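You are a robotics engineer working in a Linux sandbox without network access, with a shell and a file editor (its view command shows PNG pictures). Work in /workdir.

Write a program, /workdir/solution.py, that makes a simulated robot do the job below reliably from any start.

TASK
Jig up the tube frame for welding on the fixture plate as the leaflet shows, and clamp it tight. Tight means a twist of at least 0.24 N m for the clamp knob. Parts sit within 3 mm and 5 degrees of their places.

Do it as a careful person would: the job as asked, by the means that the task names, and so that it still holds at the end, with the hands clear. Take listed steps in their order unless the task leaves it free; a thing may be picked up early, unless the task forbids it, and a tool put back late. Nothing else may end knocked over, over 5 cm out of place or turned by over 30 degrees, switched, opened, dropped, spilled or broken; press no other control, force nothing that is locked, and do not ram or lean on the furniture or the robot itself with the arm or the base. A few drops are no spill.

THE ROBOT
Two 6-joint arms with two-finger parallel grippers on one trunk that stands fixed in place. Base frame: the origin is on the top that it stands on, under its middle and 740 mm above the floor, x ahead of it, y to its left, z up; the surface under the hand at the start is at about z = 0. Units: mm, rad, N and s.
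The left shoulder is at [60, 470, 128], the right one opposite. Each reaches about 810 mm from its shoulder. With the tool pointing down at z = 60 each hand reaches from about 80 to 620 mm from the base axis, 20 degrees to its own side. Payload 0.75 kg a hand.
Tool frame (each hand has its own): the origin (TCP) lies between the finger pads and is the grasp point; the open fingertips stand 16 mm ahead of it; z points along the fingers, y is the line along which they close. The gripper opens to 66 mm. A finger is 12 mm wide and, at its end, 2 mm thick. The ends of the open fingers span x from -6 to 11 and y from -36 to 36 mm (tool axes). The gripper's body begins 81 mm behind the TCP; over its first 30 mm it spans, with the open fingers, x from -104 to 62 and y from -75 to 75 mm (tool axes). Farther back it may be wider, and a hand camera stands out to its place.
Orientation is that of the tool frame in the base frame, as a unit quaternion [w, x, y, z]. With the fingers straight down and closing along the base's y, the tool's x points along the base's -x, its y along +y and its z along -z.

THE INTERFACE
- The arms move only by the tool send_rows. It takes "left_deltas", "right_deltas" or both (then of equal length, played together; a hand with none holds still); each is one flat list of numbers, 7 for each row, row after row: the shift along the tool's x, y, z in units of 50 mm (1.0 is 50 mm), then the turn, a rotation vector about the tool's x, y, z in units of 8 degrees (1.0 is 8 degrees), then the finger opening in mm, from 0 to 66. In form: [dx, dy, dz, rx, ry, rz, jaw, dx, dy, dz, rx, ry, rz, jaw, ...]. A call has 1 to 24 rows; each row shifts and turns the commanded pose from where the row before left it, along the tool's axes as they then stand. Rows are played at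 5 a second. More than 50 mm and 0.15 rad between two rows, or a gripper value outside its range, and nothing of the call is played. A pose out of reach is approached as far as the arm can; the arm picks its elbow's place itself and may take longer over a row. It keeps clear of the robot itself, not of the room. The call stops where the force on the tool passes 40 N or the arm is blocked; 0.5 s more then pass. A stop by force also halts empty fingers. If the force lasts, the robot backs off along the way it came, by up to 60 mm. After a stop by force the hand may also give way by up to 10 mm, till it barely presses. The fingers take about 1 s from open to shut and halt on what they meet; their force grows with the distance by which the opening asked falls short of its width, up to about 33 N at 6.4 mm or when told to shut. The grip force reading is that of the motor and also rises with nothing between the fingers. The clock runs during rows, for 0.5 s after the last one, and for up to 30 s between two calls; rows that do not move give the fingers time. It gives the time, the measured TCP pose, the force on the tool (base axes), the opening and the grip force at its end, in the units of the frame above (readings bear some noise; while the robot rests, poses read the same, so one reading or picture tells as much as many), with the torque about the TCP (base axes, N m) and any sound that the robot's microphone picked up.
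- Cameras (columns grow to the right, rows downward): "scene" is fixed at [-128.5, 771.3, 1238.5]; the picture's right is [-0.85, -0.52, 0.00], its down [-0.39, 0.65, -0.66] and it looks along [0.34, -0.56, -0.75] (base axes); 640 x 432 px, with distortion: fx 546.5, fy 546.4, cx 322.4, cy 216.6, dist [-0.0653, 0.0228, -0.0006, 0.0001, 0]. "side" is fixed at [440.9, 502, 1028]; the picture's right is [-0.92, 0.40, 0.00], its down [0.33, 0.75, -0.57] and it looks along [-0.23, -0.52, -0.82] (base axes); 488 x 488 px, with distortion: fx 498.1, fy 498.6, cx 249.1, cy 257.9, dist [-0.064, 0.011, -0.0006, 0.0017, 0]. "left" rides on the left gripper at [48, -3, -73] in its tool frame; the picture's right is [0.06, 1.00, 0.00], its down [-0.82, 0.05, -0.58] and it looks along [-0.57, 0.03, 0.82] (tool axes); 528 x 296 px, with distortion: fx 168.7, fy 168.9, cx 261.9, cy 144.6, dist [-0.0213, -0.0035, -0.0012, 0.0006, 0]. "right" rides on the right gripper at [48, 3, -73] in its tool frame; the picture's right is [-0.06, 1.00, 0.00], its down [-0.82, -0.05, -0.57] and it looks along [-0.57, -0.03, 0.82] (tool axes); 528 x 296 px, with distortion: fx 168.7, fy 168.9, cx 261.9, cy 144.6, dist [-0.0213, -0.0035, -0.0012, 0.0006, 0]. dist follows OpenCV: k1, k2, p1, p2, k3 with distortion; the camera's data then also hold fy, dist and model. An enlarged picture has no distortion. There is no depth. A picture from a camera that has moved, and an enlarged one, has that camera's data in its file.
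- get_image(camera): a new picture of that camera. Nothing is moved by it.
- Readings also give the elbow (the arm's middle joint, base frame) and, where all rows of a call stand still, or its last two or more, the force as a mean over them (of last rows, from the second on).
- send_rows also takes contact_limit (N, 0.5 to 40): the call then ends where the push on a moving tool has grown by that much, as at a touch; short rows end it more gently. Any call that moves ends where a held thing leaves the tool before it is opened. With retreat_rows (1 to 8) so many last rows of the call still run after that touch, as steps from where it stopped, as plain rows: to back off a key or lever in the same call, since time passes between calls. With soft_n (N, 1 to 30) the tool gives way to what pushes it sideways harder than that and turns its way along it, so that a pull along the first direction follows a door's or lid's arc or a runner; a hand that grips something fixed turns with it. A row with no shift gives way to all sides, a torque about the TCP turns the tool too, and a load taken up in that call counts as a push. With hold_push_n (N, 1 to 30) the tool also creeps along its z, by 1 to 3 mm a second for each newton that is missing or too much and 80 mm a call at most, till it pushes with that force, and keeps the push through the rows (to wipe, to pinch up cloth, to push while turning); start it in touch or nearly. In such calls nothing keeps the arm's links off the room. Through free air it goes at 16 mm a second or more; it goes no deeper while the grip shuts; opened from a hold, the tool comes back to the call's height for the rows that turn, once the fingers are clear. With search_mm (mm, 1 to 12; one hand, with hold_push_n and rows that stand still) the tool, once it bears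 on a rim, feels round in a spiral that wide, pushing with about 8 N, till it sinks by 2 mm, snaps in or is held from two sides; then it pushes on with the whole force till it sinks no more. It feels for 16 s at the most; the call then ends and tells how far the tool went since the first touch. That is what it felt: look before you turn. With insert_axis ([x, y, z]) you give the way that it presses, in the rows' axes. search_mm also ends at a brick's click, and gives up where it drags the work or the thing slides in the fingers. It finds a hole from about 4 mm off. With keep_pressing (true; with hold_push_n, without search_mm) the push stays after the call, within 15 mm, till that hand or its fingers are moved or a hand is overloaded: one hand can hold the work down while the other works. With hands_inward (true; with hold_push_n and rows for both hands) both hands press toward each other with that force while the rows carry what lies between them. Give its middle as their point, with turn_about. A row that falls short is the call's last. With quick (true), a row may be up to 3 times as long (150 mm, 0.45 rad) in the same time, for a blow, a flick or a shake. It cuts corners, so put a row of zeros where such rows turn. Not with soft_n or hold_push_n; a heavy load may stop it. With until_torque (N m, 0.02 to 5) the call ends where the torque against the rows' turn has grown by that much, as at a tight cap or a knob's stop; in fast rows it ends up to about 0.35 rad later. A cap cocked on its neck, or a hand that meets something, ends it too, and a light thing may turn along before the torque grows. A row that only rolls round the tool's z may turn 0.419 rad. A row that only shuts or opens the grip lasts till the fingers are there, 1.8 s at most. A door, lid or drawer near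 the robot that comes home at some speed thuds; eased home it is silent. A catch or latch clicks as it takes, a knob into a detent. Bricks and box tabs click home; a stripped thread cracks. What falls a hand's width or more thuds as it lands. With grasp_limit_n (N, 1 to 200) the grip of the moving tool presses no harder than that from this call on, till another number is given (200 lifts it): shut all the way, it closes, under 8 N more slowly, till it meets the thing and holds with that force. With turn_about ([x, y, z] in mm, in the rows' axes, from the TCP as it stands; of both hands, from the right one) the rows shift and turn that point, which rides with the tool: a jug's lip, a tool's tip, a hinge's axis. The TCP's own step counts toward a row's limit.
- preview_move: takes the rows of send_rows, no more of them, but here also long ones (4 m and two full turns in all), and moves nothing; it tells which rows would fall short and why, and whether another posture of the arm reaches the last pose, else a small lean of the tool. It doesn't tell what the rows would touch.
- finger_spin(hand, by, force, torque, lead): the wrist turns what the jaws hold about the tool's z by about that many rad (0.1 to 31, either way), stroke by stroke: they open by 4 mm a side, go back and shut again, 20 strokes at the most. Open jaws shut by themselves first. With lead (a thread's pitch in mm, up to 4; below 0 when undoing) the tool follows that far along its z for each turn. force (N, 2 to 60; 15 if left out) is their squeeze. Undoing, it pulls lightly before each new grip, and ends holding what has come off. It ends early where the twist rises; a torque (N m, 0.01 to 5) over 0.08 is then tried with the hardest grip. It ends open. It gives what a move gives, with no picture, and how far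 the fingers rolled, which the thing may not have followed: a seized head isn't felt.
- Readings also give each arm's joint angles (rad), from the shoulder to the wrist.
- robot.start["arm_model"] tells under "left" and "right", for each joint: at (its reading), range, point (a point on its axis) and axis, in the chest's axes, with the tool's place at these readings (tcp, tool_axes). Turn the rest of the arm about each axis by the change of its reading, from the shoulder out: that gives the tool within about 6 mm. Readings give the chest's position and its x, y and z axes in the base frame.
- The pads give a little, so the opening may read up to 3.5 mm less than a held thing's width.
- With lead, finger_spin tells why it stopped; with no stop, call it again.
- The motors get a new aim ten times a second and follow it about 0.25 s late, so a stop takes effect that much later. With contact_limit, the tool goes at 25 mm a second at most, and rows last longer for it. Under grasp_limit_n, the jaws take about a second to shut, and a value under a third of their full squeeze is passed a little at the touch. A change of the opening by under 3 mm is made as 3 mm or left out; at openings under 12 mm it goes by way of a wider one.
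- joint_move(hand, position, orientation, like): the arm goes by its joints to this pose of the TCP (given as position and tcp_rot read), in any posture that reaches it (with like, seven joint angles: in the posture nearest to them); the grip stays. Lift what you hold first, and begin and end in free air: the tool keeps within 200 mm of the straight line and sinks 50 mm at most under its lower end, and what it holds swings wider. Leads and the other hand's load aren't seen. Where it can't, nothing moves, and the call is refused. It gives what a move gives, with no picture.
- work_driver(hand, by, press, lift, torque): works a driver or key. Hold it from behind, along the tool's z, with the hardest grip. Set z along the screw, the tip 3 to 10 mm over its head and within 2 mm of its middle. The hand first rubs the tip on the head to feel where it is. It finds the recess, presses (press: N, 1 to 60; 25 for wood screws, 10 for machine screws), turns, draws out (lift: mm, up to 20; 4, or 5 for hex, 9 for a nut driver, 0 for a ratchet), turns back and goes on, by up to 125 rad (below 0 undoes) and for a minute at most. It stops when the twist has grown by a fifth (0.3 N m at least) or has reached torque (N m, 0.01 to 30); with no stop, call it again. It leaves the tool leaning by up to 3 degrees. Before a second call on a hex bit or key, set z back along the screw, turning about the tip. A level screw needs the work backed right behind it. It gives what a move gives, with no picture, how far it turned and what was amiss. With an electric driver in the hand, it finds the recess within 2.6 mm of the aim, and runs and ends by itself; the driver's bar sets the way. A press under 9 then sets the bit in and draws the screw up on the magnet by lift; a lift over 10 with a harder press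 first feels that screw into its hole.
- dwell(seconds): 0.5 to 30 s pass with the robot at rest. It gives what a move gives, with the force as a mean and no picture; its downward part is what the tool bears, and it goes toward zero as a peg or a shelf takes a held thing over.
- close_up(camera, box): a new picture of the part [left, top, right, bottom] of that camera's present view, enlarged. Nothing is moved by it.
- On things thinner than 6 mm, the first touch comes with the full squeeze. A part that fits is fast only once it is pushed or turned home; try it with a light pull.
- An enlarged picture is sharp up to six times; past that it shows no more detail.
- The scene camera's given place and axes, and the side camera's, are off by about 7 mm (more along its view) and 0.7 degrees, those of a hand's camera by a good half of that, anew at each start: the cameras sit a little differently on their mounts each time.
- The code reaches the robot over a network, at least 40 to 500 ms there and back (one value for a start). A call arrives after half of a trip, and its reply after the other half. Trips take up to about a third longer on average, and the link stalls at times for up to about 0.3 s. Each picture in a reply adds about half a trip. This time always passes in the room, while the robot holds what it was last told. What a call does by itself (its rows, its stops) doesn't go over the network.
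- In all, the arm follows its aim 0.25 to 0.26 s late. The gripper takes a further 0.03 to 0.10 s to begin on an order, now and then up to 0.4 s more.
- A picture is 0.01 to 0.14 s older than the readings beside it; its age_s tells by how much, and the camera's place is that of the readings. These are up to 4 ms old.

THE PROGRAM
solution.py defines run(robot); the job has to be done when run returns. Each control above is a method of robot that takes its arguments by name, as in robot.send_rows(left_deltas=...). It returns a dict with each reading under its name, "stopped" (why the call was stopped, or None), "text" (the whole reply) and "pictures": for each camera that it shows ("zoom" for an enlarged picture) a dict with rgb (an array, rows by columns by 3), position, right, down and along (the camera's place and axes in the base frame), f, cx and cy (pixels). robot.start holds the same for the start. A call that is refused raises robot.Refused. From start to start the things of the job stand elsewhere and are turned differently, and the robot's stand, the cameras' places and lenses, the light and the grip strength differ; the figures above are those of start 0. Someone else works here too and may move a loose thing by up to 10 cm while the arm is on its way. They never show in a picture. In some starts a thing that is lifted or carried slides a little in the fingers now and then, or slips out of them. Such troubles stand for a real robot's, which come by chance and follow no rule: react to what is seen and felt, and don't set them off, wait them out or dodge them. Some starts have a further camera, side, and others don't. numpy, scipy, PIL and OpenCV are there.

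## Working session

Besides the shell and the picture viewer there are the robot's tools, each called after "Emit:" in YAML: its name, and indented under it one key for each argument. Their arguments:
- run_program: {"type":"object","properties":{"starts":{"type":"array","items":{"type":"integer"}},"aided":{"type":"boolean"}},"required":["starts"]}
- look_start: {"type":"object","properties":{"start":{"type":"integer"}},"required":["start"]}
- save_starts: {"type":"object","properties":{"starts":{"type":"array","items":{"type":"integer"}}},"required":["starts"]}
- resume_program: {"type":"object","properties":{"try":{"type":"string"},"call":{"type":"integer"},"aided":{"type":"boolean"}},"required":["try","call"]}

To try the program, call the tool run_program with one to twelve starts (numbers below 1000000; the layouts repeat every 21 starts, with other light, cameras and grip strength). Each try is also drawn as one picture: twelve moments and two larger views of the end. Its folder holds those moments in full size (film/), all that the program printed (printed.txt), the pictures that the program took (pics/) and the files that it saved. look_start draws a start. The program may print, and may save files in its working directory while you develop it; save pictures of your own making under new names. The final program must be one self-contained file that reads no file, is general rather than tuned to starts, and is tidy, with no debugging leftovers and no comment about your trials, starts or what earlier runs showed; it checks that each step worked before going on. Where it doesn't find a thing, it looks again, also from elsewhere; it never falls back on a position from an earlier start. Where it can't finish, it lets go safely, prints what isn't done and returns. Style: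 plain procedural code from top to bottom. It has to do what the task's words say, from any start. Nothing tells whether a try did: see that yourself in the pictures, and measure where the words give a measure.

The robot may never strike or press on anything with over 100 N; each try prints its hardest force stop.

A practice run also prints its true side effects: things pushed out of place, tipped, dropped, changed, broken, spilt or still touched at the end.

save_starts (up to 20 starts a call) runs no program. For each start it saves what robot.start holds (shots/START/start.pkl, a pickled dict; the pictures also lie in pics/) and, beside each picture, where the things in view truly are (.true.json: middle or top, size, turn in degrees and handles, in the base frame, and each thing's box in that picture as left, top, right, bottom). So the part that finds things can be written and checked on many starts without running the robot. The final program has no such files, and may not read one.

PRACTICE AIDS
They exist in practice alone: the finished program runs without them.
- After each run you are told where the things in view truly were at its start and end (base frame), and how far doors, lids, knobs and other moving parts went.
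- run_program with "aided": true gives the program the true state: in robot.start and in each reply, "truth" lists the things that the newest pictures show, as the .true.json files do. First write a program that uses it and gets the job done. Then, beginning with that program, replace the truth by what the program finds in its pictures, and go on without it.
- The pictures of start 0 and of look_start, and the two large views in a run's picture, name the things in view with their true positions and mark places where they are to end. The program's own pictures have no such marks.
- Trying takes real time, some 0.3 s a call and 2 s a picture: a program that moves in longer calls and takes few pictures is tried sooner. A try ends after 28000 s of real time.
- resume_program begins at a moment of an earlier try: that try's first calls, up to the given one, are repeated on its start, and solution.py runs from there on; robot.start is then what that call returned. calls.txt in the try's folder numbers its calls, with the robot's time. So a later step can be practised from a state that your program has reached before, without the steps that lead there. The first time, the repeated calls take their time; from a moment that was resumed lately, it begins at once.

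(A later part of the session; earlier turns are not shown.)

```bash
cd /workdir && wc -l src/*.py && cat src/a_base.py src/b_vision.py
```

```text
  266 src/a_base.py
  224 src/b_vision.py
   49 src/c_parts.py
  126 src/d_calib.py
  150 src/e_spot.py
  439 src/f_hand.py
   32 src/f_lost.py
  110 src/g_job.py
 1396 total
import itertools
from types import SimpleNamespace

import cv2
import numpy as np
from scipy import ndimage
from scipy.optimize import least_squares
from scipy.spatial import ConvexHull
from scipy.spatial.transform import Rotation


# ---------------------------------------------------------------- poses

DOWN = np.diag([-1.0, 1.0, -1.0, 1.0])


def pose(rotation, position):
    matrix = np.eye(4)
    matrix[:3, :3], matrix[:3, 3] = rotation, position
    return matrix


def shift(x=0.0, y=0.0, z=0.0):
    return pose(np.eye(3), (x, y, z))


def rotation_of(vector):
    return cv2.Rodrigues(np.asarray(vector, float))[0]


def vector_of(rotation):
    """The rotation vector of a rotation of less than half a turn."""
    skew = np.array([rotation[2, 1] - rotation[1, 2], rotation[0, 2] - rotation[2, 0],
                     rotation[1, 0] - rotation[0, 1]]) / 2
    sine = np.linalg.norm(skew)
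    angle = np.arctan2(sine, (np.trace(rotation[:3, :3]) - 1) / 2)
    return skew if sine < 1e-9 else skew * angle / sine


def turn(x=0.0, y=0.0, z=0.0):
    """A pose that only turns, by a rotation vector in degrees."""
    return pose(rotation_of(np.radians([x, y, z])), 0)


def nudge(six):
    return pose(rotation_of(six[3:]), six[:3])


def six_of(matrix):
    return np.r_[matrix[:3, 3], vector_of(matrix)]


def inverse(matrix):
    return pose(matrix[:3, :3].T, -matrix[:3, :3].T @ matrix[:3, 3])


def carry(matrix, points):
    return np.asarray(points, float) @ matrix[:3, :3].T + matrix[:3, 3]


def heading(matrix):
    return np.degrees(np.arctan2(matrix[1, 0], matrix[0, 0]))


def facing(tool):
    return heading(tool @ DOWN)


def wrap(degrees, period=360):
    return (degrees + period / 2) % period - period / 2


def squared_up(rotation):
    left, _, right = np.linalg.svd(rotation)
    return left @ right


def hand_pose(position, yaw=0.0, pitch=0.0, roll=0.0):
    """The tool pointing down; a positive pitch leans its top away from the camera's side."""
    return shift(*position) @ turn(z=yaw) @ turn(y=pitch) @ turn(x=roll) @ DOWN


# ---------------------------------------------------------------- the arms

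JOINTS = [0, 1, 3, 4, 5, 6]
LOWEST, HIGHEST = np.array([-1.5, -1.78, 0.3, -3, -1.75, -2.95]), np.array([1.315, 1.18, 3, 3, 2.15, 2.95])
SPARE = np.array([0.01, 0.05, 0.3, 0.05, 0.05, 0.1])
OPEN = 66.0
# How far each joint stays off its command (rad): by friction after it has turned down (first row) and up (second row),
# and by the arm's weight.
LAG = np.outer([1, -1], [2.4, 15.0, 7.7, 1.5, 3.0, 2.1]) / 1000
DROOP = np.array([0.0, 12.6, 8.3, 10.0, 0.0, 0.0]) / 1000
HOME = {"left": hand_pose((300, 440, 240)), "right": hand_pose((300, -400, 240))}

# What is calibrated for each arm, with the spread expected of it.
OFFSETS, SAG, MOUNT, STAND = slice(0, 6), slice(6, 12), slice(12, 18), slice(18, 22)
CALIBRATION_SPREAD = np.r_[np.radians([0.001, 1, 1, 3, 3, 3]), np.radians([0.001, 0.5, 0.5, 0.5, 0.5, 0.001]),
                           3, 3, 5, np.radians([0.3, 0.3, 0.3]), 40, 40, 4, 0.1]


class Trouble(Exception):
    """A step that could not be done."""


def make_arm(robot, name):
    model = robot.start["arm_model"][name]
    chest = np.array(robot.start["chest position"]) * [0, 0, 1]
    axes = np.array(model["axis"])[JOINTS]
    arm = SimpleNamespace(
        robot=robot, name=name, rest=np.array(model["at"])[JOINTS],
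        points=np.array(model["point"])[JOINTS] + chest,
        axes=axes / np.linalg.norm(axes, axis=1)[:, None],
        tool=pose(squared_up(np.array(model["tool_axes"]).T), np.array(model["tcp"]) + chest),
        calibration=np.zeros(22), sightings=[], greys=np.zeros((0, 3)),
        jaw=OPEN, held=None, trim=np.eye(4), lag=LAG.copy(), wall=-700)
    take_reading(arm, robot.start)
    arm.aim = arm.read
    arm.lens = view_of(robot.start["pictures"][name])
    arm.mount = inverse(arm.read) @ arm.lens.pose
    return arm


def chain(arm, angles):
    """The tool's pose at these joint angles, and how each joint moves it."""
    matrix, points, axes = np.eye(4), [], []
    for point, axis, angle in zip(arm.points, arm.axes, angles - arm.rest):
        points.append(carry(matrix, point))
        axes.append(matrix[:3, :3] @ axis)
        rotation = rotation_of(axis * angle)
        matrix = matrix @ pose(rotation, point - rotation @ point)
    matrix = matrix @ arm.tool
    return matrix, np.r_[np.cross(axes, matrix[:3, 3] - np.array(points)).T, np.array(axes).T]


def levers(arm, angles):
    return -chain(arm, angles)[1][2] / 300


def true_tool(arm, angles, calibration=None):
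    """Where the tool truly is when the motors read these angles."""
    known = arm.calibration if calibration is None else calibration
    x, y, z, yaw = known[STAND]
    return nudge([x, y, z, 0, 0, yaw]) @ chain(arm, angles + known[OFFSETS] + known[SAG] * levers(arm, angles))[0]


def miss(goal, actual):
    return np.r_[goal[:3, 3] - actual[:3, 3], vector_of(goal[:3, :3] @ actual[:3, :3].T)]


def angles_for(arm, goal, spare=SPARE):
    """Joint angles that bring the tool to a pose with so much to spare of each joint's range,
    or None where it is out of reach or the arm meets the wall."""
    side = 1 if arm.name == "right" else -1
    wrist = carry(goal, [0, 0, -200])
    bearing = np.arctan2(*(wrist - arm.points[1])[1::-1])
    angles = np.array([side * bearing, 0, 1.7, 0, 1.4, side * (bearing - np.radians(facing(goal)))])
    for _ in range(40):
        error = miss(goal, arm.trim @ true_tool(arm, angles))
        if np.abs(error * [1, 1, 1, 200, 200, 200]).max() < 0.01:
            knee = arm.points[1][1] + side * 300 * np.sin(angles[0]) * np.sin(angles[1])
            clear = min(knee - 38, wrist[1] - 55) > arm.wall
            return angles if clear and (LOWEST + spare < angles).all() and (angles < HIGHEST - spare).all() else None
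        step = np.linalg.lstsq(chain(arm, angles)[1], error, rcond=None)[0]
        angles = angles + step / max(1, np.abs(step).max() / 0.3)
    return None


def within_reach(arm, goal):
    """The pose, drawn toward the arm's home as far as it takes to be reached."""
    inward = miss(HOME[arm.name], goal)[:2]
    for distance in range(0, 200, 10):
        drawn = shift(*inward * distance / (np.linalg.norm(inward) + 1e-6)) @ goal
        if angles_for(arm, drawn) is not None:
            return drawn
    raise Trouble("a pose is out of the %s arm's reach" % arm.name)


def take_reading(arm, reply):
    """Keep a reply's readings; the joint angles are sharpened with the finer reading of the tool."""
    arm.read = pose(Rotation.from_quat(np.roll(reply[arm.name + "_tcp_rot"], -1)).as_matrix(), reply[arm.name + "_position"])
    angles = np.array(reply[arm.name + "_joint angles"])[JOINTS]
    matrix, jacobian = chain(arm, angles)
    weight = np.array([10, 10, 10, 1200, 1200, 1200])
    arm.angles = angles + np.linalg.lstsq(np.r_[jacobian * weight[:, None], np.eye(6) * 2000],
                                          np.r_[miss(arm.read, matrix) * weight, np.zeros(6)], rcond=None)[0]
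    arm.gap = reply[arm.name + "_finger_gap"]
    arm.push, arm.twist = reply[arm.name + "_force"][2], reply[arm.name + "_moment"][2]


def anchor(arm):
    """Give the arm its commanded pose outright: at the start and after a stop, it is known only roughly."""
    quaternion = np.roll(Rotation.from_matrix(arm.aim[:3, :3]).as_quat(), 1)
    try:
        take_reading(arm, arm.robot.joint_move(hand=arm.name, position=arm.aim[:3, 3].tolist(), orientation=quaternion.tolist(),
                                               like=np.insert(arm.angles, 2, 0).tolist()))
    except arm.robot.Refused as refused:
        DEBUG("anchor", arm.name, str(refused))


def where(arm):
    return arm.trim @ true_tool(arm, arm.angles)


def between(first, second, share):
    """A pose on the straight way between two; the wrist never turns through its stop."""
    turned = (1 - share) * vector_of(first @ DOWN) + share * vector_of(second @ DOWN)
    return pose(rotation_of(turned), (1 - share) * first[:3, 3] + share * second[:3, 3]) @ DOWN


def play(arm, aims, jaw=None, **options):
    """Send commanded poses, one to a row. Gives the last reply."""
    arm.jaw = arm.jaw if jaw is None else float(jaw)
    for first in range(0, len(aims), 24):
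        rows = []
        for aim in aims[first:first + 24]:
            step = six_of(inverse(arm.aim) @ aim)
            rows += [*(step[:3] / 50), *(np.degrees(step[3:]) / 8), arm.jaw]
            arm.aim = aim
        reply = arm.robot.send_rows(**{arm.name + "_deltas": [float(value) for value in rows]}, **options)
        take_reading(arm, reply)
        if reply["stopped"]:
            arm.aim = arm.read
        elif "out of reach" in reply["text"]:
            arm.aim = arm.read
            anchor(arm)
            raise Trouble("the %s arm fell short of a pose" % arm.name)
        if arm.held and arm.gap < 2 * SIZES[arm.held.kind][1] - 9:
            raise Trouble("the %s slipped out of the fingers" % arm.held.kind)
        if reply["stopped"]:
            if "the torque grew" in reply["stopped"]:
                break
            raise Trouble(reply["stopped"])
    return reply


def steps_to(first, second, pace):
    distance = np.linalg.norm(second[:3, 3] - first[:3, 3])
    angle = np.linalg.norm(vector_of(second @ DOWN) - vector_of(first @ DOWN))
    count = int(max(1, np.ceil(distance / pace), np.ceil(angle / min(0.14, pace / 160))))
    return [between(first, second, (k + 1) / count) for k in range(count)]


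def command_for(arm, angles, way):
    """The command that brings each joint to its angle against its friction, coming the given way (-1 to 1)."""
    lag = (arm.lag[0] * (1 - way) + arm.lag[1] * (1 + way)) / 2 + DROOP * levers(arm, angles)
    return chain(arm, angles - lag)[0]


def move(arm, *goals, pace=40, jaw=None, rest=1, learn=True):
    """Go through true poses along straight lines, leading each joint by what its friction holds back."""
    aims, angles = [arm.aim], arm.angles
    for goal in goals:
        start, angles = angles, angles_for(arm, goal, 0)
        if angles is None:
            raise Trouble("a pose is out of the %s arm's reach" % arm.name)
        way = np.clip((angles - start) / 0.0007, -1, 1)
        if pace < 20:
            aims += steps_to(aims[-1], command_for(arm, start, way), 40)
        aims += steps_to(aims[-1], command_for(arm, angles, way), pace)
        aims += aims[-1:] * (rest if goal is goals[-1] else 1)
    reply = play(arm, aims[1:], jaw)
    if learn and rest:
        for row, sign in enumerate((-1, 1)):
            arm.lag[row] += (way == sign) * 0.4 * (arm.angles - angles)
        arm.lag = np.clip(arm.lag, LAG - 0.012, LAG + 0.012)
    return reply


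# ---------------------------------------------------------------- pictures

def camera_pose(picture):
    axes = np.array([picture["right"], picture["down"], picture["along"]]).T
    return pose(squared_up(axes), picture["position"])


def view_of(picture):
    """A picture in linear light, in which blur does not shift an edge, with its camera's data."""
    return SimpleNamespace(
        image=(picture["rgb"].astype(np.float32) / 255) ** 2.2, pose=camera_pose(picture),
        focal=np.array([picture["f"], picture.get("fy", picture["f"])]),
        middle=np.array([picture["cx"], picture["cy"]]) - 0.5,
        lens=np.array(picture.get("dist", np.zeros(5)), float), fingers=[])


def look(arm, box=None):
    """A view from the hand's camera, or an enlarged part of it, with the camera's true pose."""
    if box is None:
        view = view_of(arm.robot.get_image(camera=arm.name)["pictures"][arm.name])
    else:
        view = view_of(arm.robot.close_up(camera=arm.name, box=[int(edge) for edge in box])["pictures"]["zoom"])
    view.angles, view.gap = arm.angles, arm.gap
    view.read = inverse(chain(arm, arm.angles)[0]) @ view.pose
    return locate_view(arm, view)


def look_at(arm, points, margin=6):
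    """An enlarged view that holds these points of the base frame, as far as the camera sees them."""
    lens = SimpleNamespace(**vars(arm.lens))
    lens.pose = where(arm) @ arm.mount @ nudge(arm.calibration[MOUNT])
    size = np.array(lens.image.shape[1::-1])
    pixels = np.clip(project(lens, points), 0, size)
    half = size * np.clip(((np.ptp(pixels, axis=0) + 2 * margin) / size).max(), 1 / 6, 0.95) / 2
    middle = np.clip((pixels.min(0) + pixels.max(0)) / 2, half, size - half)
    return look(arm, np.r_[middle - half, middle + half].round())


def locate_view(arm, view):
    view.white = np.median(arm.greys, axis=0) if len(arm.greys) else np.zeros(3)
    view.mount = arm.mount @ nudge(arm.calibration[MOUNT])
    view.pose = arm.trim @ true_tool(arm, view.angles) @ view.read @ nudge(arm.calibration[MOUNT])
    view.fingers = [(inverse(view.mount) @ turn(z=side) @ shift(y=view.gap / 2), solid)
                    for side in (0, 180) for solid in FINGER]
    return view


def to_pixels(view, local):
    depth = np.maximum(local[..., 2], 1.0)
    x, y = local[..., 0] / depth, local[..., 1] / depth
    k1, k2, p1, p2, k3 = view.lens
    square = np.minimum(x * x + y * y, 4.5)
    gain = 1 + square * (k1 + square * (k2 + square * k3))
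    bent = np.stack([x * gain + 2 * p1 * x * y + p2 * (square + 2 * x * x),
                     y * gain + p1 * (square + 2 * y * y) + 2 * p2 * x * y], -1)
    return bent * view.focal + view.middle


def project(view, points):
    return to_pixels(view, carry(inverse(view.pose), points))


def in_frame(view, pixels, margin):
    height, width = view.image.shape[:2]
    return ((pixels >= margin) & (pixels <= np.array([width, height]) - 1 - margin)).all(-1)


def sample(image, pixels):
    pixels = pixels.astype(np.float32)
    return cv2.remap(image, pixels[..., 0], pixels[..., 1], cv2.INTER_LINEAR, borderMode=cv2.BORDER_REPLICATE)


# ---------------------------------------------------------------- shapes

def solid_of(corners):
    """A convex solid, as the planes that bound it."""
    return np.unique(ConvexHull(corners).equations.round(6), axis=0)


def block(half_x, half_y, low, high):
    return solid_of(list(itertools.product((-half_x, half_x), (-half_y, half_y), (low, high))))


def circle(radius, z, x=0.0, y=0.0, count=32):
    """Points along an edge: each row holds a point and the edge's direction there."""
    angle = (np.arange(count) + 0.5) * 2 * np.pi / count
    cos, sin = np.cos(angle), np.sin(angle)
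    return np.c_[x + radius * cos, y + radius * sin, np.full(count, z), -sin, cos, np.zeros(count)]


def drum(radius, low, high, x=0.0):
    return solid_of(np.r_[circle(radius, low, x, count=16), circle(radius, high, x, count=16)][:, :3])


def segment(start, end, spacing=2.5):
    start, end = np.array(start, float), np.array(end, float)
    length = np.linalg.norm(end - start)
    share = np.linspace(1.5, length - 1.5, max(2, int(length / spacing)))[:, None] / length
    return np.c_[start + share * (end - start), np.tile((end - start) / length, (len(share), 1))]


def rectangle(half_x, half_y, z):
    return np.concatenate([segment((-half_x, side * half_y, z), (half_x, side * half_y, z), 3.0) for side in (-1, 1)]
                          + [segment((side * half_x, -half_y, z), (side * half_x, half_y, z), 1.5) for side in (-1, 1)])


def flanks(eye, radius, low, high, x=0.0):
    """The two lines along which an upright cylinder is outlined, seen from the eye."""
    distance = np.hypot(eye[0] - x, eye[1])
    if distance < 1.2 * radius:
        return np.zeros((0, 6))
    angles = np.arctan2(eye[1], eye[0] - x) + np.arccos(radius / distance) * np.array([-1, 1])
    feet = np.c_[x + radius * np.cos(angles), radius * np.sin(angles)]
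    return np.concatenate([segment((*foot, low), (*foot, high), 1.5) for foot in feet])


def blocked(eye, points, solid, margin):
    """Which of the points the solid, grown by the margin, hides from the eye."""
    room = margin - solid[:, 3] - solid[:, :3] @ eye
    rate = (points - eye) @ solid[:, :3].T
    reach = room / np.where(np.abs(rate) < 1e-9, 1e-9, rate)
    enter = np.where(rate < -1e-9, reach, 0).max(1)
    return enter < np.where(rate >= -1e-9, reach, 1).min(1).clip(max=1)


def visible(view, points, others, margin=1.0):
    """Which points (base frame) are in the picture, with neither a finger nor one of the others in front."""
    local = carry(inverse(view.pose), points)
    seen = in_frame(view, to_pixels(view, local), 3) & (local[:, 2] > 20)
    screens = [(view.pose @ place, solid, 1.5) for place, solid in view.fingers]
    screens += [(other.pose, solid, margin) for other in others for solid in SHAPES[other.kind].solids]
    for place, solid, grown in screens:
        back = inverse(place)
        seen[seen] = ~blocked(carry(back, view.pose[:3, 3]), carry(back, points[seen]), solid, grown)
    return seen


def edges_in_view(view, kind, place, others):
    """The edge points of a thing, in its own frame, that this view can see."""
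    shape = SHAPES[kind]
    eye = carry(inverse(place), view.pose[:3, 3])
    edges = np.concatenate([shape.edges] + [flanks(eye, *cylinder) for cylinder in shape.cylinders])
    for solid in shape.solids:
        edges = edges[~blocked(eye, edges[:, :3], solid, -0.15)]
    return edges[visible(view, carry(place, edges[:, :3]), others)]


# ---------------------------------------------------------------- fitting shapes to pictures

def contrast_across(view, local, ahead, reach):
    """Pixels of edge points, their normals, steps along these and the picture's slope and level there."""
    pixels = to_pixels(view, local)
    along = to_pixels(view, ahead) - pixels
    normals = along[:, ::-1] * [1, -1] / (np.linalg.norm(along, axis=1)[:, None] + 1e-9)
    steps = np.arange(-reach - 2.5, reach + 2.6, 0.5)
    profile = sample(view.image, pixels[:, None] + steps[None, :, None] * normals[:, None])
    slope = np.linalg.norm(ndimage.gaussian_filter1d(profile, 1.7, axis=1, order=1), axis=2) * 2
    level = np.linalg.norm(ndimage.gaussian_filter1d(profile, 3.0, axis=1), axis=2) + 0.015
    return pixels, normals, steps, slope, level


def nearest_edges(view, local, ahead, reach):
    """For each point the best edge across it within reach (pixels): place, normal and clearness."""
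    pixels, normals, steps, slope, level = contrast_across(view, local, ahead, reach)
    inner = slope[:, 1:-1]
    peak = (inner >= slope[:, :-2]) & (inner > slope[:, 2:]) & (np.abs(steps[1:-1]) <= reach)
    clear = np.where(peak, np.clip((inner / level[:, 1:-1] - 0.025) / 0.12, 0, 1), 0)
    best = (clear * np.exp(-(steps[1:-1] / reach) ** 2)).argmax(1)
    rows = np.arange(len(best))
    before, at, after = slope[rows, best], slope[rows, best + 1], slope[rows, best + 2]
    offset = steps[best + 1] + 0.25 * np.clip((before - after) / np.minimum(before - 2 * at + after, -1e-9), -1, 1)
    return pixels + normals * offset[:, None], normals, clear[rows, best]


def fit_pose(views, kind, start, spread, others=(), reaches=(2.5, 1.5, 1.0, 0.6, 0.4), expected=None, about=np.eye(4)):
    """Fit a thing's edges to the views. The spread (mm and degrees, about a frame that is given in the thing's own)
    says how far it may lie from the expected pose; the reaches (mm) say how far its edges are sought, round by round."""
    expected = start if expected is None else expected
    seen_from = np.array([six_of(inverse(about) @ nudge(step) @ about) for step in np.eye(6) * 1e-4]).T / 1e-4
    stiffness = seen_from.T / np.r_[spread[:3], np.radians(spread[3:])] ** 2 @ seen_from
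    place, result = start, SimpleNamespace(pose=start, share=0.0, count=0, information=np.zeros((6, 6)), marks=[])
    for reach in reaches:
        marks = []
        for view in views:
            edges = edges_in_view(view, kind, place, others)
            if len(edges):
                local = inverse(view.pose) @ place
                points = carry(local, edges[:, :3])
                scale = view.focal[0] / np.median(points[:, 2])
                span = max(1.5, round(2 * reach * scale) / 2)
                marks.append((view, edges[:, :3], span,
                              *nearest_edges(view, points, carry(local, edges[:, :3] + 0.1 * edges[:, 3:]), span)))
        if not marks:
            return result
        spans = np.concatenate([np.full(len(mark[1]), mark[2]) for mark in marks])
        clear = np.concatenate([mark[5] for mark in marks])
        for _ in range(3):
            errors = edge_errors(marks, place)
            slopes = np.array([(errors - edge_errors(marks, place @ nudge(step))) / step.sum()
                               for step in np.diag([0.01] * 3 + [1e-4] * 3)]).T
            weights = clear / (1 + (3 * errors / spans) ** 2) ** 2 / (0.6 * spans) ** 2
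            information = (slopes.T * weights) @ slopes
            pull = (slopes.T * weights) @ errors - stiffness @ six_of(inverse(expected) @ place)
            place = place @ nudge(np.linalg.solve(information + stiffness, pull))
        good = (clear > 0.15) & (np.abs(errors) < 0.6 * spans)
        result = SimpleNamespace(pose=place, share=good.mean(), count=good.sum(), information=information, marks=marks)
    return result


def edge_errors(marks, place):
    return np.concatenate([((found - project(view, carry(place, points))) * normals).sum(1)
                           for view, points, _, found, normals, _ in marks])


def from_above(view, corner, size, z, grain, others=()):
    """The view laid onto a level plane (rows along x, columns along y), and where it shows that plane."""
    grid = np.stack(np.meshgrid(*[corner[k] + grain * np.arange(int(size[k] / grain)) for k in (0, 1)], [z],
                                indexing="ij"), -1)[:, :, 0]
    coarse = grid[::2, ::2]
    seen = visible(view, coarse.reshape(-1, 3), others, 2).reshape(coarse.shape[:2])
    seen = seen.repeat(2, 0).repeat(2, 1)[:grid.shape[0], :grid.shape[1]]
    return sample(view.image, project(view, grid)), seen
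```

```bash
cd /workdir && cat src/c_parts.py src/d_calib.py src/e_spot.py
```

```text
# ---------------------------------------------------------------- the things of the job

PLATE_TOP, RACK_TOP = 32.0, 20.0
HOLES = np.array([(x, y, 0.0) for x in range(-100, 101, 50) for y in range(-125, 126, 50)])
BUSHES = (HOLES[:, 0] == 0) & (np.abs(HOLES[:, 1]) == 75)

FINGER = [solid_of([(x, y, z) for back, front, thick, z in levels for x in (back, front) for y in (0, thick)])
          for levels in ([(-2, 11, 2, 16), (-22, 25, 22, -45)], [(-25, 29, 23, -42), (-25, 29, 26, -85)])]


def lobes(radius, z):
    """An outline of the knob's six-lobed head."""
    angle = (np.arange(48) + 0.5) * np.pi / 24
    points = [np.c_[np.cos(at), np.sin(at), 0 * at] * (radius * (1 + np.cos(6 * at) / 15))[:, None]
              for at in (angle, angle + 0.01)]
    ahead = points[1] - points[0]
    return np.c_[points[0] + [0, 0, z], ahead / np.linalg.norm(ahead, axis=1)[:, None]]


def bar(half_x, half_y, height, *marks):
    return SimpleNamespace(edges=np.concatenate([rectangle(half_x, half_y, 0), *marks]),
                           solids=[block(half_x, half_y, -height, 0)], cylinders=[])


# The origin of each thing is the middle of its top, and its x runs along its length.
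SHAPES = {
    "plate": SimpleNamespace(
        edges=np.concatenate([circle(9.5 if bush else 8.17, 0, x, y, 20) for (x, y, _), bush in zip(HOLES, BUSHES)]),
        solids=[block(125, 150, -PLATE_TOP, -1.2)], cylinders=[]),
    "socket": SimpleNamespace(solids=[block(80, 20, -50, 0)]),
    "stop": SimpleNamespace(
        edges=np.concatenate([circle(10.5, 0), circle(12, -1.5), circle(12, -20)]),
        solids=[drum(11.9, -20, -1.5)], cylinders=[(12, -19, -2)]),
    "fence": bar(75, 12, 13, circle(5, 0, -50, count=24), circle(5, 0, 50, count=24)),
    "long tube": bar(112, 12, 25),
    "short tube": bar(62, 12, 25),
    "strap": bar(85, 11, 10, circle(5.85, 0)),
    "knob": SimpleNamespace(
        edges=np.concatenate([lobes(15.5, 0), lobes(18, -3), lobes(18, -13),
                              circle(10.3, -27), circle(4.7, -64.6), circle(3.3, -67.8)]),
        solids=[drum(14.4, -13, 0), drum(16.7, -13, -3), drum(10, -27, -24), drum(4.6, -64.5, -27), drum(3.2, -67.7, -64)],
        cylinders=[(4.85, -63, -30)]),
}


def thing(kind, place, score=1.0):
    return SimpleNamespace(kind=kind, pose=place, score=score)


# ---------------------------------------------------------------- finding the plate and calibrating the arms

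BENCH_CORNER, BENCH_SIZE = np.array([40.0, -640.0]), np.array([560.0, 940.0])


def spot_plate(view):
    """The plate's pose from its grid of holes, or None unless all four sides of the grid are seen."""
    top, seen = from_above(view, BENCH_CORNER, BENCH_SIZE, PLATE_TOP, 2)
    grey = np.log(top + 0.004).mean(2)
    dark = seen * (ndimage.gaussian_filter(grey, 6) - ndimage.gaussian_filter(grey, 2))
    near = ndimage.gaussian_filter(ndimage.maximum_filter(np.clip(dark, 0.1, 0.4), 5), 1.5)
    best_score = 0
    for yaw, scale in itertools.product(range(-45, 46, 3), (0.92, 0.96, 1, 1.04, 1.08)):
        offsets = np.round(carry(turn(z=yaw), HOLES[~BUSHES])[:, :2] * scale / 2).astype(int)
        score = sum(np.roll(near, -offset, (0, 1)) for offset in offsets)[50:-50, 60:-60]
        if score.max() > best_score:
            middle = np.add(np.unravel_index(score.argmax(), score.shape), (50, 60))
            best_score, cells = score.max(), middle + offsets
            guess = shift(*(BENCH_CORNER + 2 * middle), PLATE_TOP) @ turn(z=yaw)
    holes, spots = [], []
    for hole, cell in zip(HOLES[~BUSHES], cells):
        patch = dark[max(cell[0] - 6, 0):cell[0] + 7, max(cell[1] - 6, 0):cell[1] + 7]
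        if patch.shape == (13, 13) and patch[1:-1, 1:-1].max() >= max(patch.max(), 0.2):
            holes.append(hole)
            spots.append([*(BENCH_CORNER + 2 * (cell - 6 + np.unravel_index(patch.argmax(), patch.shape))), PLATE_TOP])
    if len(holes) < 16:
        return None
    holes, pixels = np.array(holes), project(view, spots)
    fit = least_squares(lambda six: (project(view, carry(guess @ nudge(six), holes)) - pixels).ravel(),
                        np.zeros(6), loss="cauchy", x_scale=[1, 1, 1, 0.003, 0.003, 0.003])
    holes = holes[np.hypot(*fit.fun.reshape(-1, 2).T) < 2]
    sides = [(holes[:, axis] == end).sum() for axis, end in ((0, -100), (0, 100), (1, -125), (1, 125))]
    return guess @ nudge(fit.x) if min(sides) >= 2 else None


def search_shift(views, kind, start, moves, others):
    """Of the given small moves of a thing, the pose whose edges lie best on those of the views."""
    scores = np.zeros(len(moves))
    for view in views:
        edges = edges_in_view(view, kind, start, others)
        edges = edges[::1 + len(edges) // 200]
        soft = cv2.GaussianBlur(view.image, (0, 0), 1.3)
        level = np.linalg.norm(cv2.GaussianBlur(view.image, (0, 0), 2.5), axis=2, keepdims=True) + 0.015
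        slope_y, slope_x = [slope / level for slope in np.gradient(soft, axis=(0, 1))]
        if len(edges):
            places = inverse(view.pose) @ start @ np.array(moves)
            pixels, ahead = [to_pixels(view, points @ places[:, :3, :3].transpose(0, 2, 1) + places[:, None, :3, 3])
                             for points in (edges[:, :3], edges[:, :3] + 0.1 * edges[:, 3:])]
            along = (ahead - pixels) / (np.linalg.norm(ahead - pixels, axis=2, keepdims=True) + 1e-9)
            across = sample(slope_x, pixels) * along[..., 1:] - sample(slope_y, pixels) * along[..., :1]
            scores += (np.tanh(np.linalg.norm(across, axis=2) / 0.12) * in_frame(view, pixels, 1)).sum(1)
    return start @ moves[scores.argmax()]


def sight_plate(arm, plate, view, start, others=(), doubt=0.0):
    """Fit the plate in a view and keep what that tells about the arm. Gives whether it was seen."""
    if doubt:
        steps = np.arange(-doubt, doubt + 0.1, 1.5)
        start = search_shift([view], "plate", start, [shift(x, y) for x in steps for y in steps], others)
    reaches = (4, 3, 2, 1.5, 1, 0.7) if doubt else (1.5, 1, 0.7)
    fit = fit_pose([view], "plate", start, np.array([3, 3, 3, 1, 1, 1]) * (3 if doubt else 0.5), others, reaches)
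    if fit.count < 40 or fit.share < 0.6:
        return False
    floor = np.diag(np.r_[np.full(3, 0.12), np.radians([0.03] * 3)] ** 2)
    doubts = np.linalg.inv(fit.information + np.eye(6) * 1e-4) + floor
    arm.sightings.append((view.angles, view.read, inverse(view.pose) @ fit.pose, np.linalg.cholesky(np.linalg.inv(doubts)).T))
    between_holes = carry(fit.pose, list(itertools.product(range(-75, 76, 50), range(-100, 101, 50), [0])))
    pixels = project(view, between_holes[visible(view, between_holes, others)])
    greys = np.log(sample(cv2.blur(view.image, (5, 5)), pixels[None])[0] + 0.002)
    arm.greys = np.r_[arm.greys, greys - greys[:, 1:2]]
    recalibrate(arm, plate)
    return True


def recalibrate(arm, plate):
    """Find the joint offsets, sag, camera mount and stand that explain all sightings of the plate."""
    def errors(known):
        rows = [weight @ six_of(inverse(true_tool(arm, angles, known) @ read @ nudge(known[MOUNT]) @ seen) @ plate.pose)
                for angles, read, seen, weight in arm.sightings]
        return np.concatenate(rows + [known / CALIBRATION_SPREAD])

    arm.calibration = least_squares(errors, arm.calibration, x_scale=CALIBRATION_SPREAD, max_nfev=6).x


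# Poses from which each arm sights the plate: the tool's place from the plate's middle, then yaw, pitch and roll.
SIGHTS = {
    "right": [((-45, 0, 130), 0, 0, 0), ((0, 0, 70), 0, 25, 0), ((0, -70, 70), 90, -15, 0), ((70, -70, 70), 90, 20, 0),
              ((-60, 80, 70), -90, 20, 0), ((-60, -60, 70), 0, -25, -20), ((20, 80, 70), 0, 0, 20)],
    "left": [((-20, 170, 150), -90, -15, 0), ((0, 150, 70), -90, -25, 0), ((-50, 150, 70), -20, 0, -20),
             ((30, 170, 70), -140, -10, 15), ((0, 170, 80), -90, 0, 0), ((-70, 140, 70), 10, 10, -25)]}


def find_plate(arm):
    """Look for the plate from above the bench, and from elsewhere if need be."""
    for position in ((220, -215, 280), (160, -200, 280), (280, -200, 260), (220, -130, 250), (220, -300, 280)):
        move(arm, hand_pose(position), rest=2)
        view = look(arm)
        seen = spot_plate(view)
        if seen is not None:
            plate = thing("plate", shift(*seen[:2, 3], PLATE_TOP) @ turn(z=heading(seen)))
            if sight_plate(arm, plate, view, seen, doubt=3):
                return plate
    raise Trouble("the fixture plate was not found")


def calibrate(arm, plate):
    """Sight the plate from several sides to learn where the arm's tool and camera truly are."""
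    for offset, *angles in SIGHTS[arm.name]:
        goal = hand_pose(plate.pose[:3, 3] + offset, *angles)
        if angles_for(arm, goal) is not None:
            move(arm, goal, rest=2)
            if arm.sightings:
                sight_plate(arm, plate, look(arm, (100, 0, 428, 184)), plate.pose, doubt=12)
            else:
                view = look(arm)
                seen = spot_plate(view)
                if seen is not None:
                    sight_plate(arm, plate, view, seen, doubt=3)
    if len(arm.sightings) < 3:
        raise Trouble("the %s arm could not be calibrated on the plate" % arm.name)
    if arm.name == "right":
        x, y, z, yaw = arm.calibration[STAND]
        plate.pose = inverse(nudge([x, y, 0, 0, 0, yaw])) @ plate.pose
        arm.calibration[STAND] = 0, 0, z, 0


# ---------------------------------------------------------------- spotting the parts

# Half length, half width and the height of the top where each kind of part is laid out.
SIZES = {"stop": (12, 12, 40), "fence": (75, 12, 33), "long tube": (112, 12.5, 25), "short tube": (62, 12.5, 25),
         "strap": (85, 11, 10), "knob": (18, 18, 75)}
TUBES = ("long tube", "short tube")
ROUND = ("stop", "knob")


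def likeness(colours, white, kind):
    """How well each pixel has the colour of this kind of thing, from 0 to 1."""
    red, green, blue = np.moveaxis(np.log(colours + 0.002) - white, -1, 0)
    warm, yellow = red - green, green - blue
    if kind == "stop":
        margin = np.minimum(yellow - warm - 0.72, 0.9 - warm)
    elif kind == "knob":
        margin = np.minimum(warm - 0.95 + 0.5 * (colours[..., 0] > 0.93), yellow - 1.2)
    elif kind == "fence":
        margin = warm - yellow - 0.5
    elif kind == "strap":
        margin = -np.maximum(warm, yellow) - 0.4
    elif kind == "wood":
        margin = np.minimum(np.minimum(yellow - 0.3, 0.9 - warm), 0.35 - np.abs(yellow - warm - 0.3))
    else:
        margin = np.minimum(0.22 + 0.35 * (colours.max(-1) > 0.85) - np.abs(warm), 0.33 - np.abs(yellow))
    return np.clip(0.5 + margin / 0.2, 0, 1)


def template(kind):
    """Points on a part's top, and four groups of points just outside it."""
    length, width, _ = SIZES[kind]
    if kind in ROUND:
        core = np.r_[circle(0.3 * width, 0, count=4), circle(0.72 * width, 0, count=8)]
        return core[:, :3], circle(width + 7, 0, count=24)[:, :3].reshape(4, 6, 3)
    core = np.array([(x, y, 0) for x in np.linspace(5 - length, length - 5, 10) for y in (-5, 5)])
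    sides = [[(x, side * (width + 7), 0) for x in np.linspace(8 - length, length - 8, 6)] for side in (-1, 1)]
    ends = [[(side * (length + 8), y, 0) for y in np.linspace(-5, 5, 6)] for side in (-1, 1)]
    return core, np.array(sides + ends)


def spot(view, kind, middle, reach, others, z=None):
    """Scored poses at which a part of this kind may lie, within reach of a point."""
    length, _, laid_out = SIZES[kind]
    z = laid_out if z is None else z
    corner = np.asarray(middle[:2]) - reach - length - 12
    top, seen = from_above(view, corner, np.full(2, 2 * (reach + length + 12)), z, 2, others)
    like, bright = likeness(top, view.white, kind), np.log(top[..., 1] + 0.002)
    if kind in TUBES and seen.any():
        like *= bright > np.median(bright[seen]) - 1.3
    layers = cv2.GaussianBlur(np.dstack([like * seen, bright * seen, seen]).astype(np.float32), (0, 0), 1.2)
    stride = 1 if kind in ROUND else 2
    stands_out = np.maximum(like - cv2.blur(like, (30, 30)), bright - cv2.blur(bright, (30, 30)))
    cells = stride * np.argwhere(((layers[..., 0] > 0.6) & (stands_out > 0.15))[::stride, ::stride])
    cells = cells[np.linalg.norm(corner + 2 * cells - middle[:2], axis=1) < reach][:30000]
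    if not len(cells):
        return []
    core, outside = template(kind)
    yaws = [0] if kind in ROUND else np.arange(-90, 90, 3)
    scores = []
    for yaw in yaws:
        inner, outer = [sample(layers, cells[:, None, ::-1] + carry(turn(z=yaw), points.reshape(-1, 3))[:, 1::-1] / 2)
                        for points in (core, outside)]
        inner, outer = inner.mean(1), outer.reshape(-1, 4, 6, 3)
        colour, shown = inner[:, 0] / (inner[:, 2] + 1e-3), outer[..., 2].mean(2)
        contrast = colour[:, None] - outer[..., 0].mean(2) / (shown + 1e-3)
        if kind in TUBES and z > PLATE_TOP + 10:
            around = np.where(outer[..., 2] > 0.5, outer[..., 1] / (outer[..., 2] + 1e-3), -9).max(2)
            contrast = np.maximum(contrast, 1.5 * ((inner[:, 1] / (inner[:, 2] + 1e-3))[:, None] - around))
        contrast = np.clip(contrast, 0, 1) * shown + 0.3 * (1 - shown)
        scores.append(colour ** 2 * inner[:, 2] * (0.7 * contrast.mean(1) + 0.3 * contrast.min(1)))
    best, score = np.argmax(scores, axis=0), np.max(scores, axis=0)
    return strongest([thing(kind, shift(*(corner + 2 * cells[k]), z) @ turn(z=yaws[best[k]]), score[k])
                      for k in np.argsort(-score)[:400] if score[k] > 0.3])


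def overlap(first, second):
    """Whether two parts, seen from above, take up the same place."""
    points = carry(inverse(second.pose) @ first.pose, template(first.kind)[0])
    return (np.abs(points[:, :2]) < SIZES[second.kind][:2]).all(1).mean() > 0.15


def strongest(things):
    """Of findings that are rivals for one place, the best."""
    kept = []
    for found in sorted(things, key=lambda found: -found.score):
        if not any(alike(found, other) and overlap(found, other) for other in kept):
            kept.append(found)
    return kept


def alike(first, second):
    return first.kind == second.kind or first.kind in TUBES and second.kind in TUBES


def shows_colour(view, part, others):
    """How much of a part's top has its colour in this view, or None where most of the top is hidden."""
    points = carry(part.pose, template(part.kind)[0])
    seen = visible(view, points, others)
    if seen.mean() < 0.6:
        return None
    return likeness(sample(view.image, project(view, points[seen])[None]), view.white, part.kind).mean()


def note(job, view, middle, reach, kinds=tuple(SIZES)):
    """Bring the list of loose parts up to date with what this view shows round a point."""
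    screens = job.placed + [job.plate]
    for part in list(job.loose):
        colour = shows_colour(view, part, screens)
        if colour is not None and np.linalg.norm(part.pose[:2, 3] - view.pose[:2, 3]) < 260 and colour < 0.4:
            job.loose = [other for other in job.loose if other is not part]
    for kind in sorted(kinds, key=lambda kind: -SIZES[kind][2]):
        knobs = [part for part in job.loose if part.kind == "knob" and kind == "stop"]
        found = spot(view, kind, middle, reach, screens + knobs)
        sure = 0.6 if kind in TUBES else 0.5
        job.loose = strongest(job.loose + [part for part in found if part.score > sure and on_bench(job, part)])


def on_bench(job, part):
    x, y = part.pose[:2, 3]
    clear_of_robot = min(np.hypot(x - arm.points[0][0], y - arm.points[0][1]) for arm in (job.left, job.right)) > 140
    return clear_of_robot and 60 < x < 620 and job.right.wall < y < (330 if part.kind in TUBES else 200)


def spot_wall(view):
    """Where the wood of the bench ends on the right and the wall stands, or None."""
    corner = np.array([240.0, -680.0])
    top, seen = from_above(view, corner, (320, 160), 0, 2)
    yellow = np.minimum(np.log((top[..., 1] + 0.002) / (top[..., 2] + 0.002)) + view.white[2], 0.7)
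    shown = seen.sum(0) > 20
    rise = ndimage.gaussian_filter1d((yellow * seen).sum(0) / np.maximum(seen.sum(0), 1), 2, order=1)
    rise *= ndimage.minimum_filter1d(shown, 11)
    return corner[1] + 2 * rise.argmax() if rise.max() > 0.02 else None


def vantage(arm, point, yaw, pitch, height):
    """The pose from which the camera sees a strip through this point clear of the fingers, or None."""
    lean = np.radians(pitch)
    camera = shift(*point) @ turn(z=yaw) @ shift(-height * np.tan(np.radians(10) - lean), 0, height)
    goal = camera @ hand_pose((0, 0, 0), 0, pitch) @ shift(*-arm.mount[:3, 3])
    clear_of_wall = min(goal[1, 3], carry(goal, [0, 0, -100])[1]) > arm.wall + 85
    return goal if clear_of_wall and angles_for(arm, goal) is not None else None


# The strips of the bench, each with the arm that looks at it and the way its camera faces.
STRIPS = [("right", (470, -170), 0), ("right", (330, -530), 90), ("right", (330, -430), 90), ("right", (290, -10), 90),
          ("left", (300, 70), -90), ("left", (300, 180), -90), ("right", (130, -200), 0),
          ("right", (300, -300), 90), ("right", (300, -150), 90), ("left", (300, 280), -90),
          ("left", (300, 125), -90), ("left", (300, 230), -90), ("left", (400, 120), 0), ("left", (220, 120), 0)]
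```

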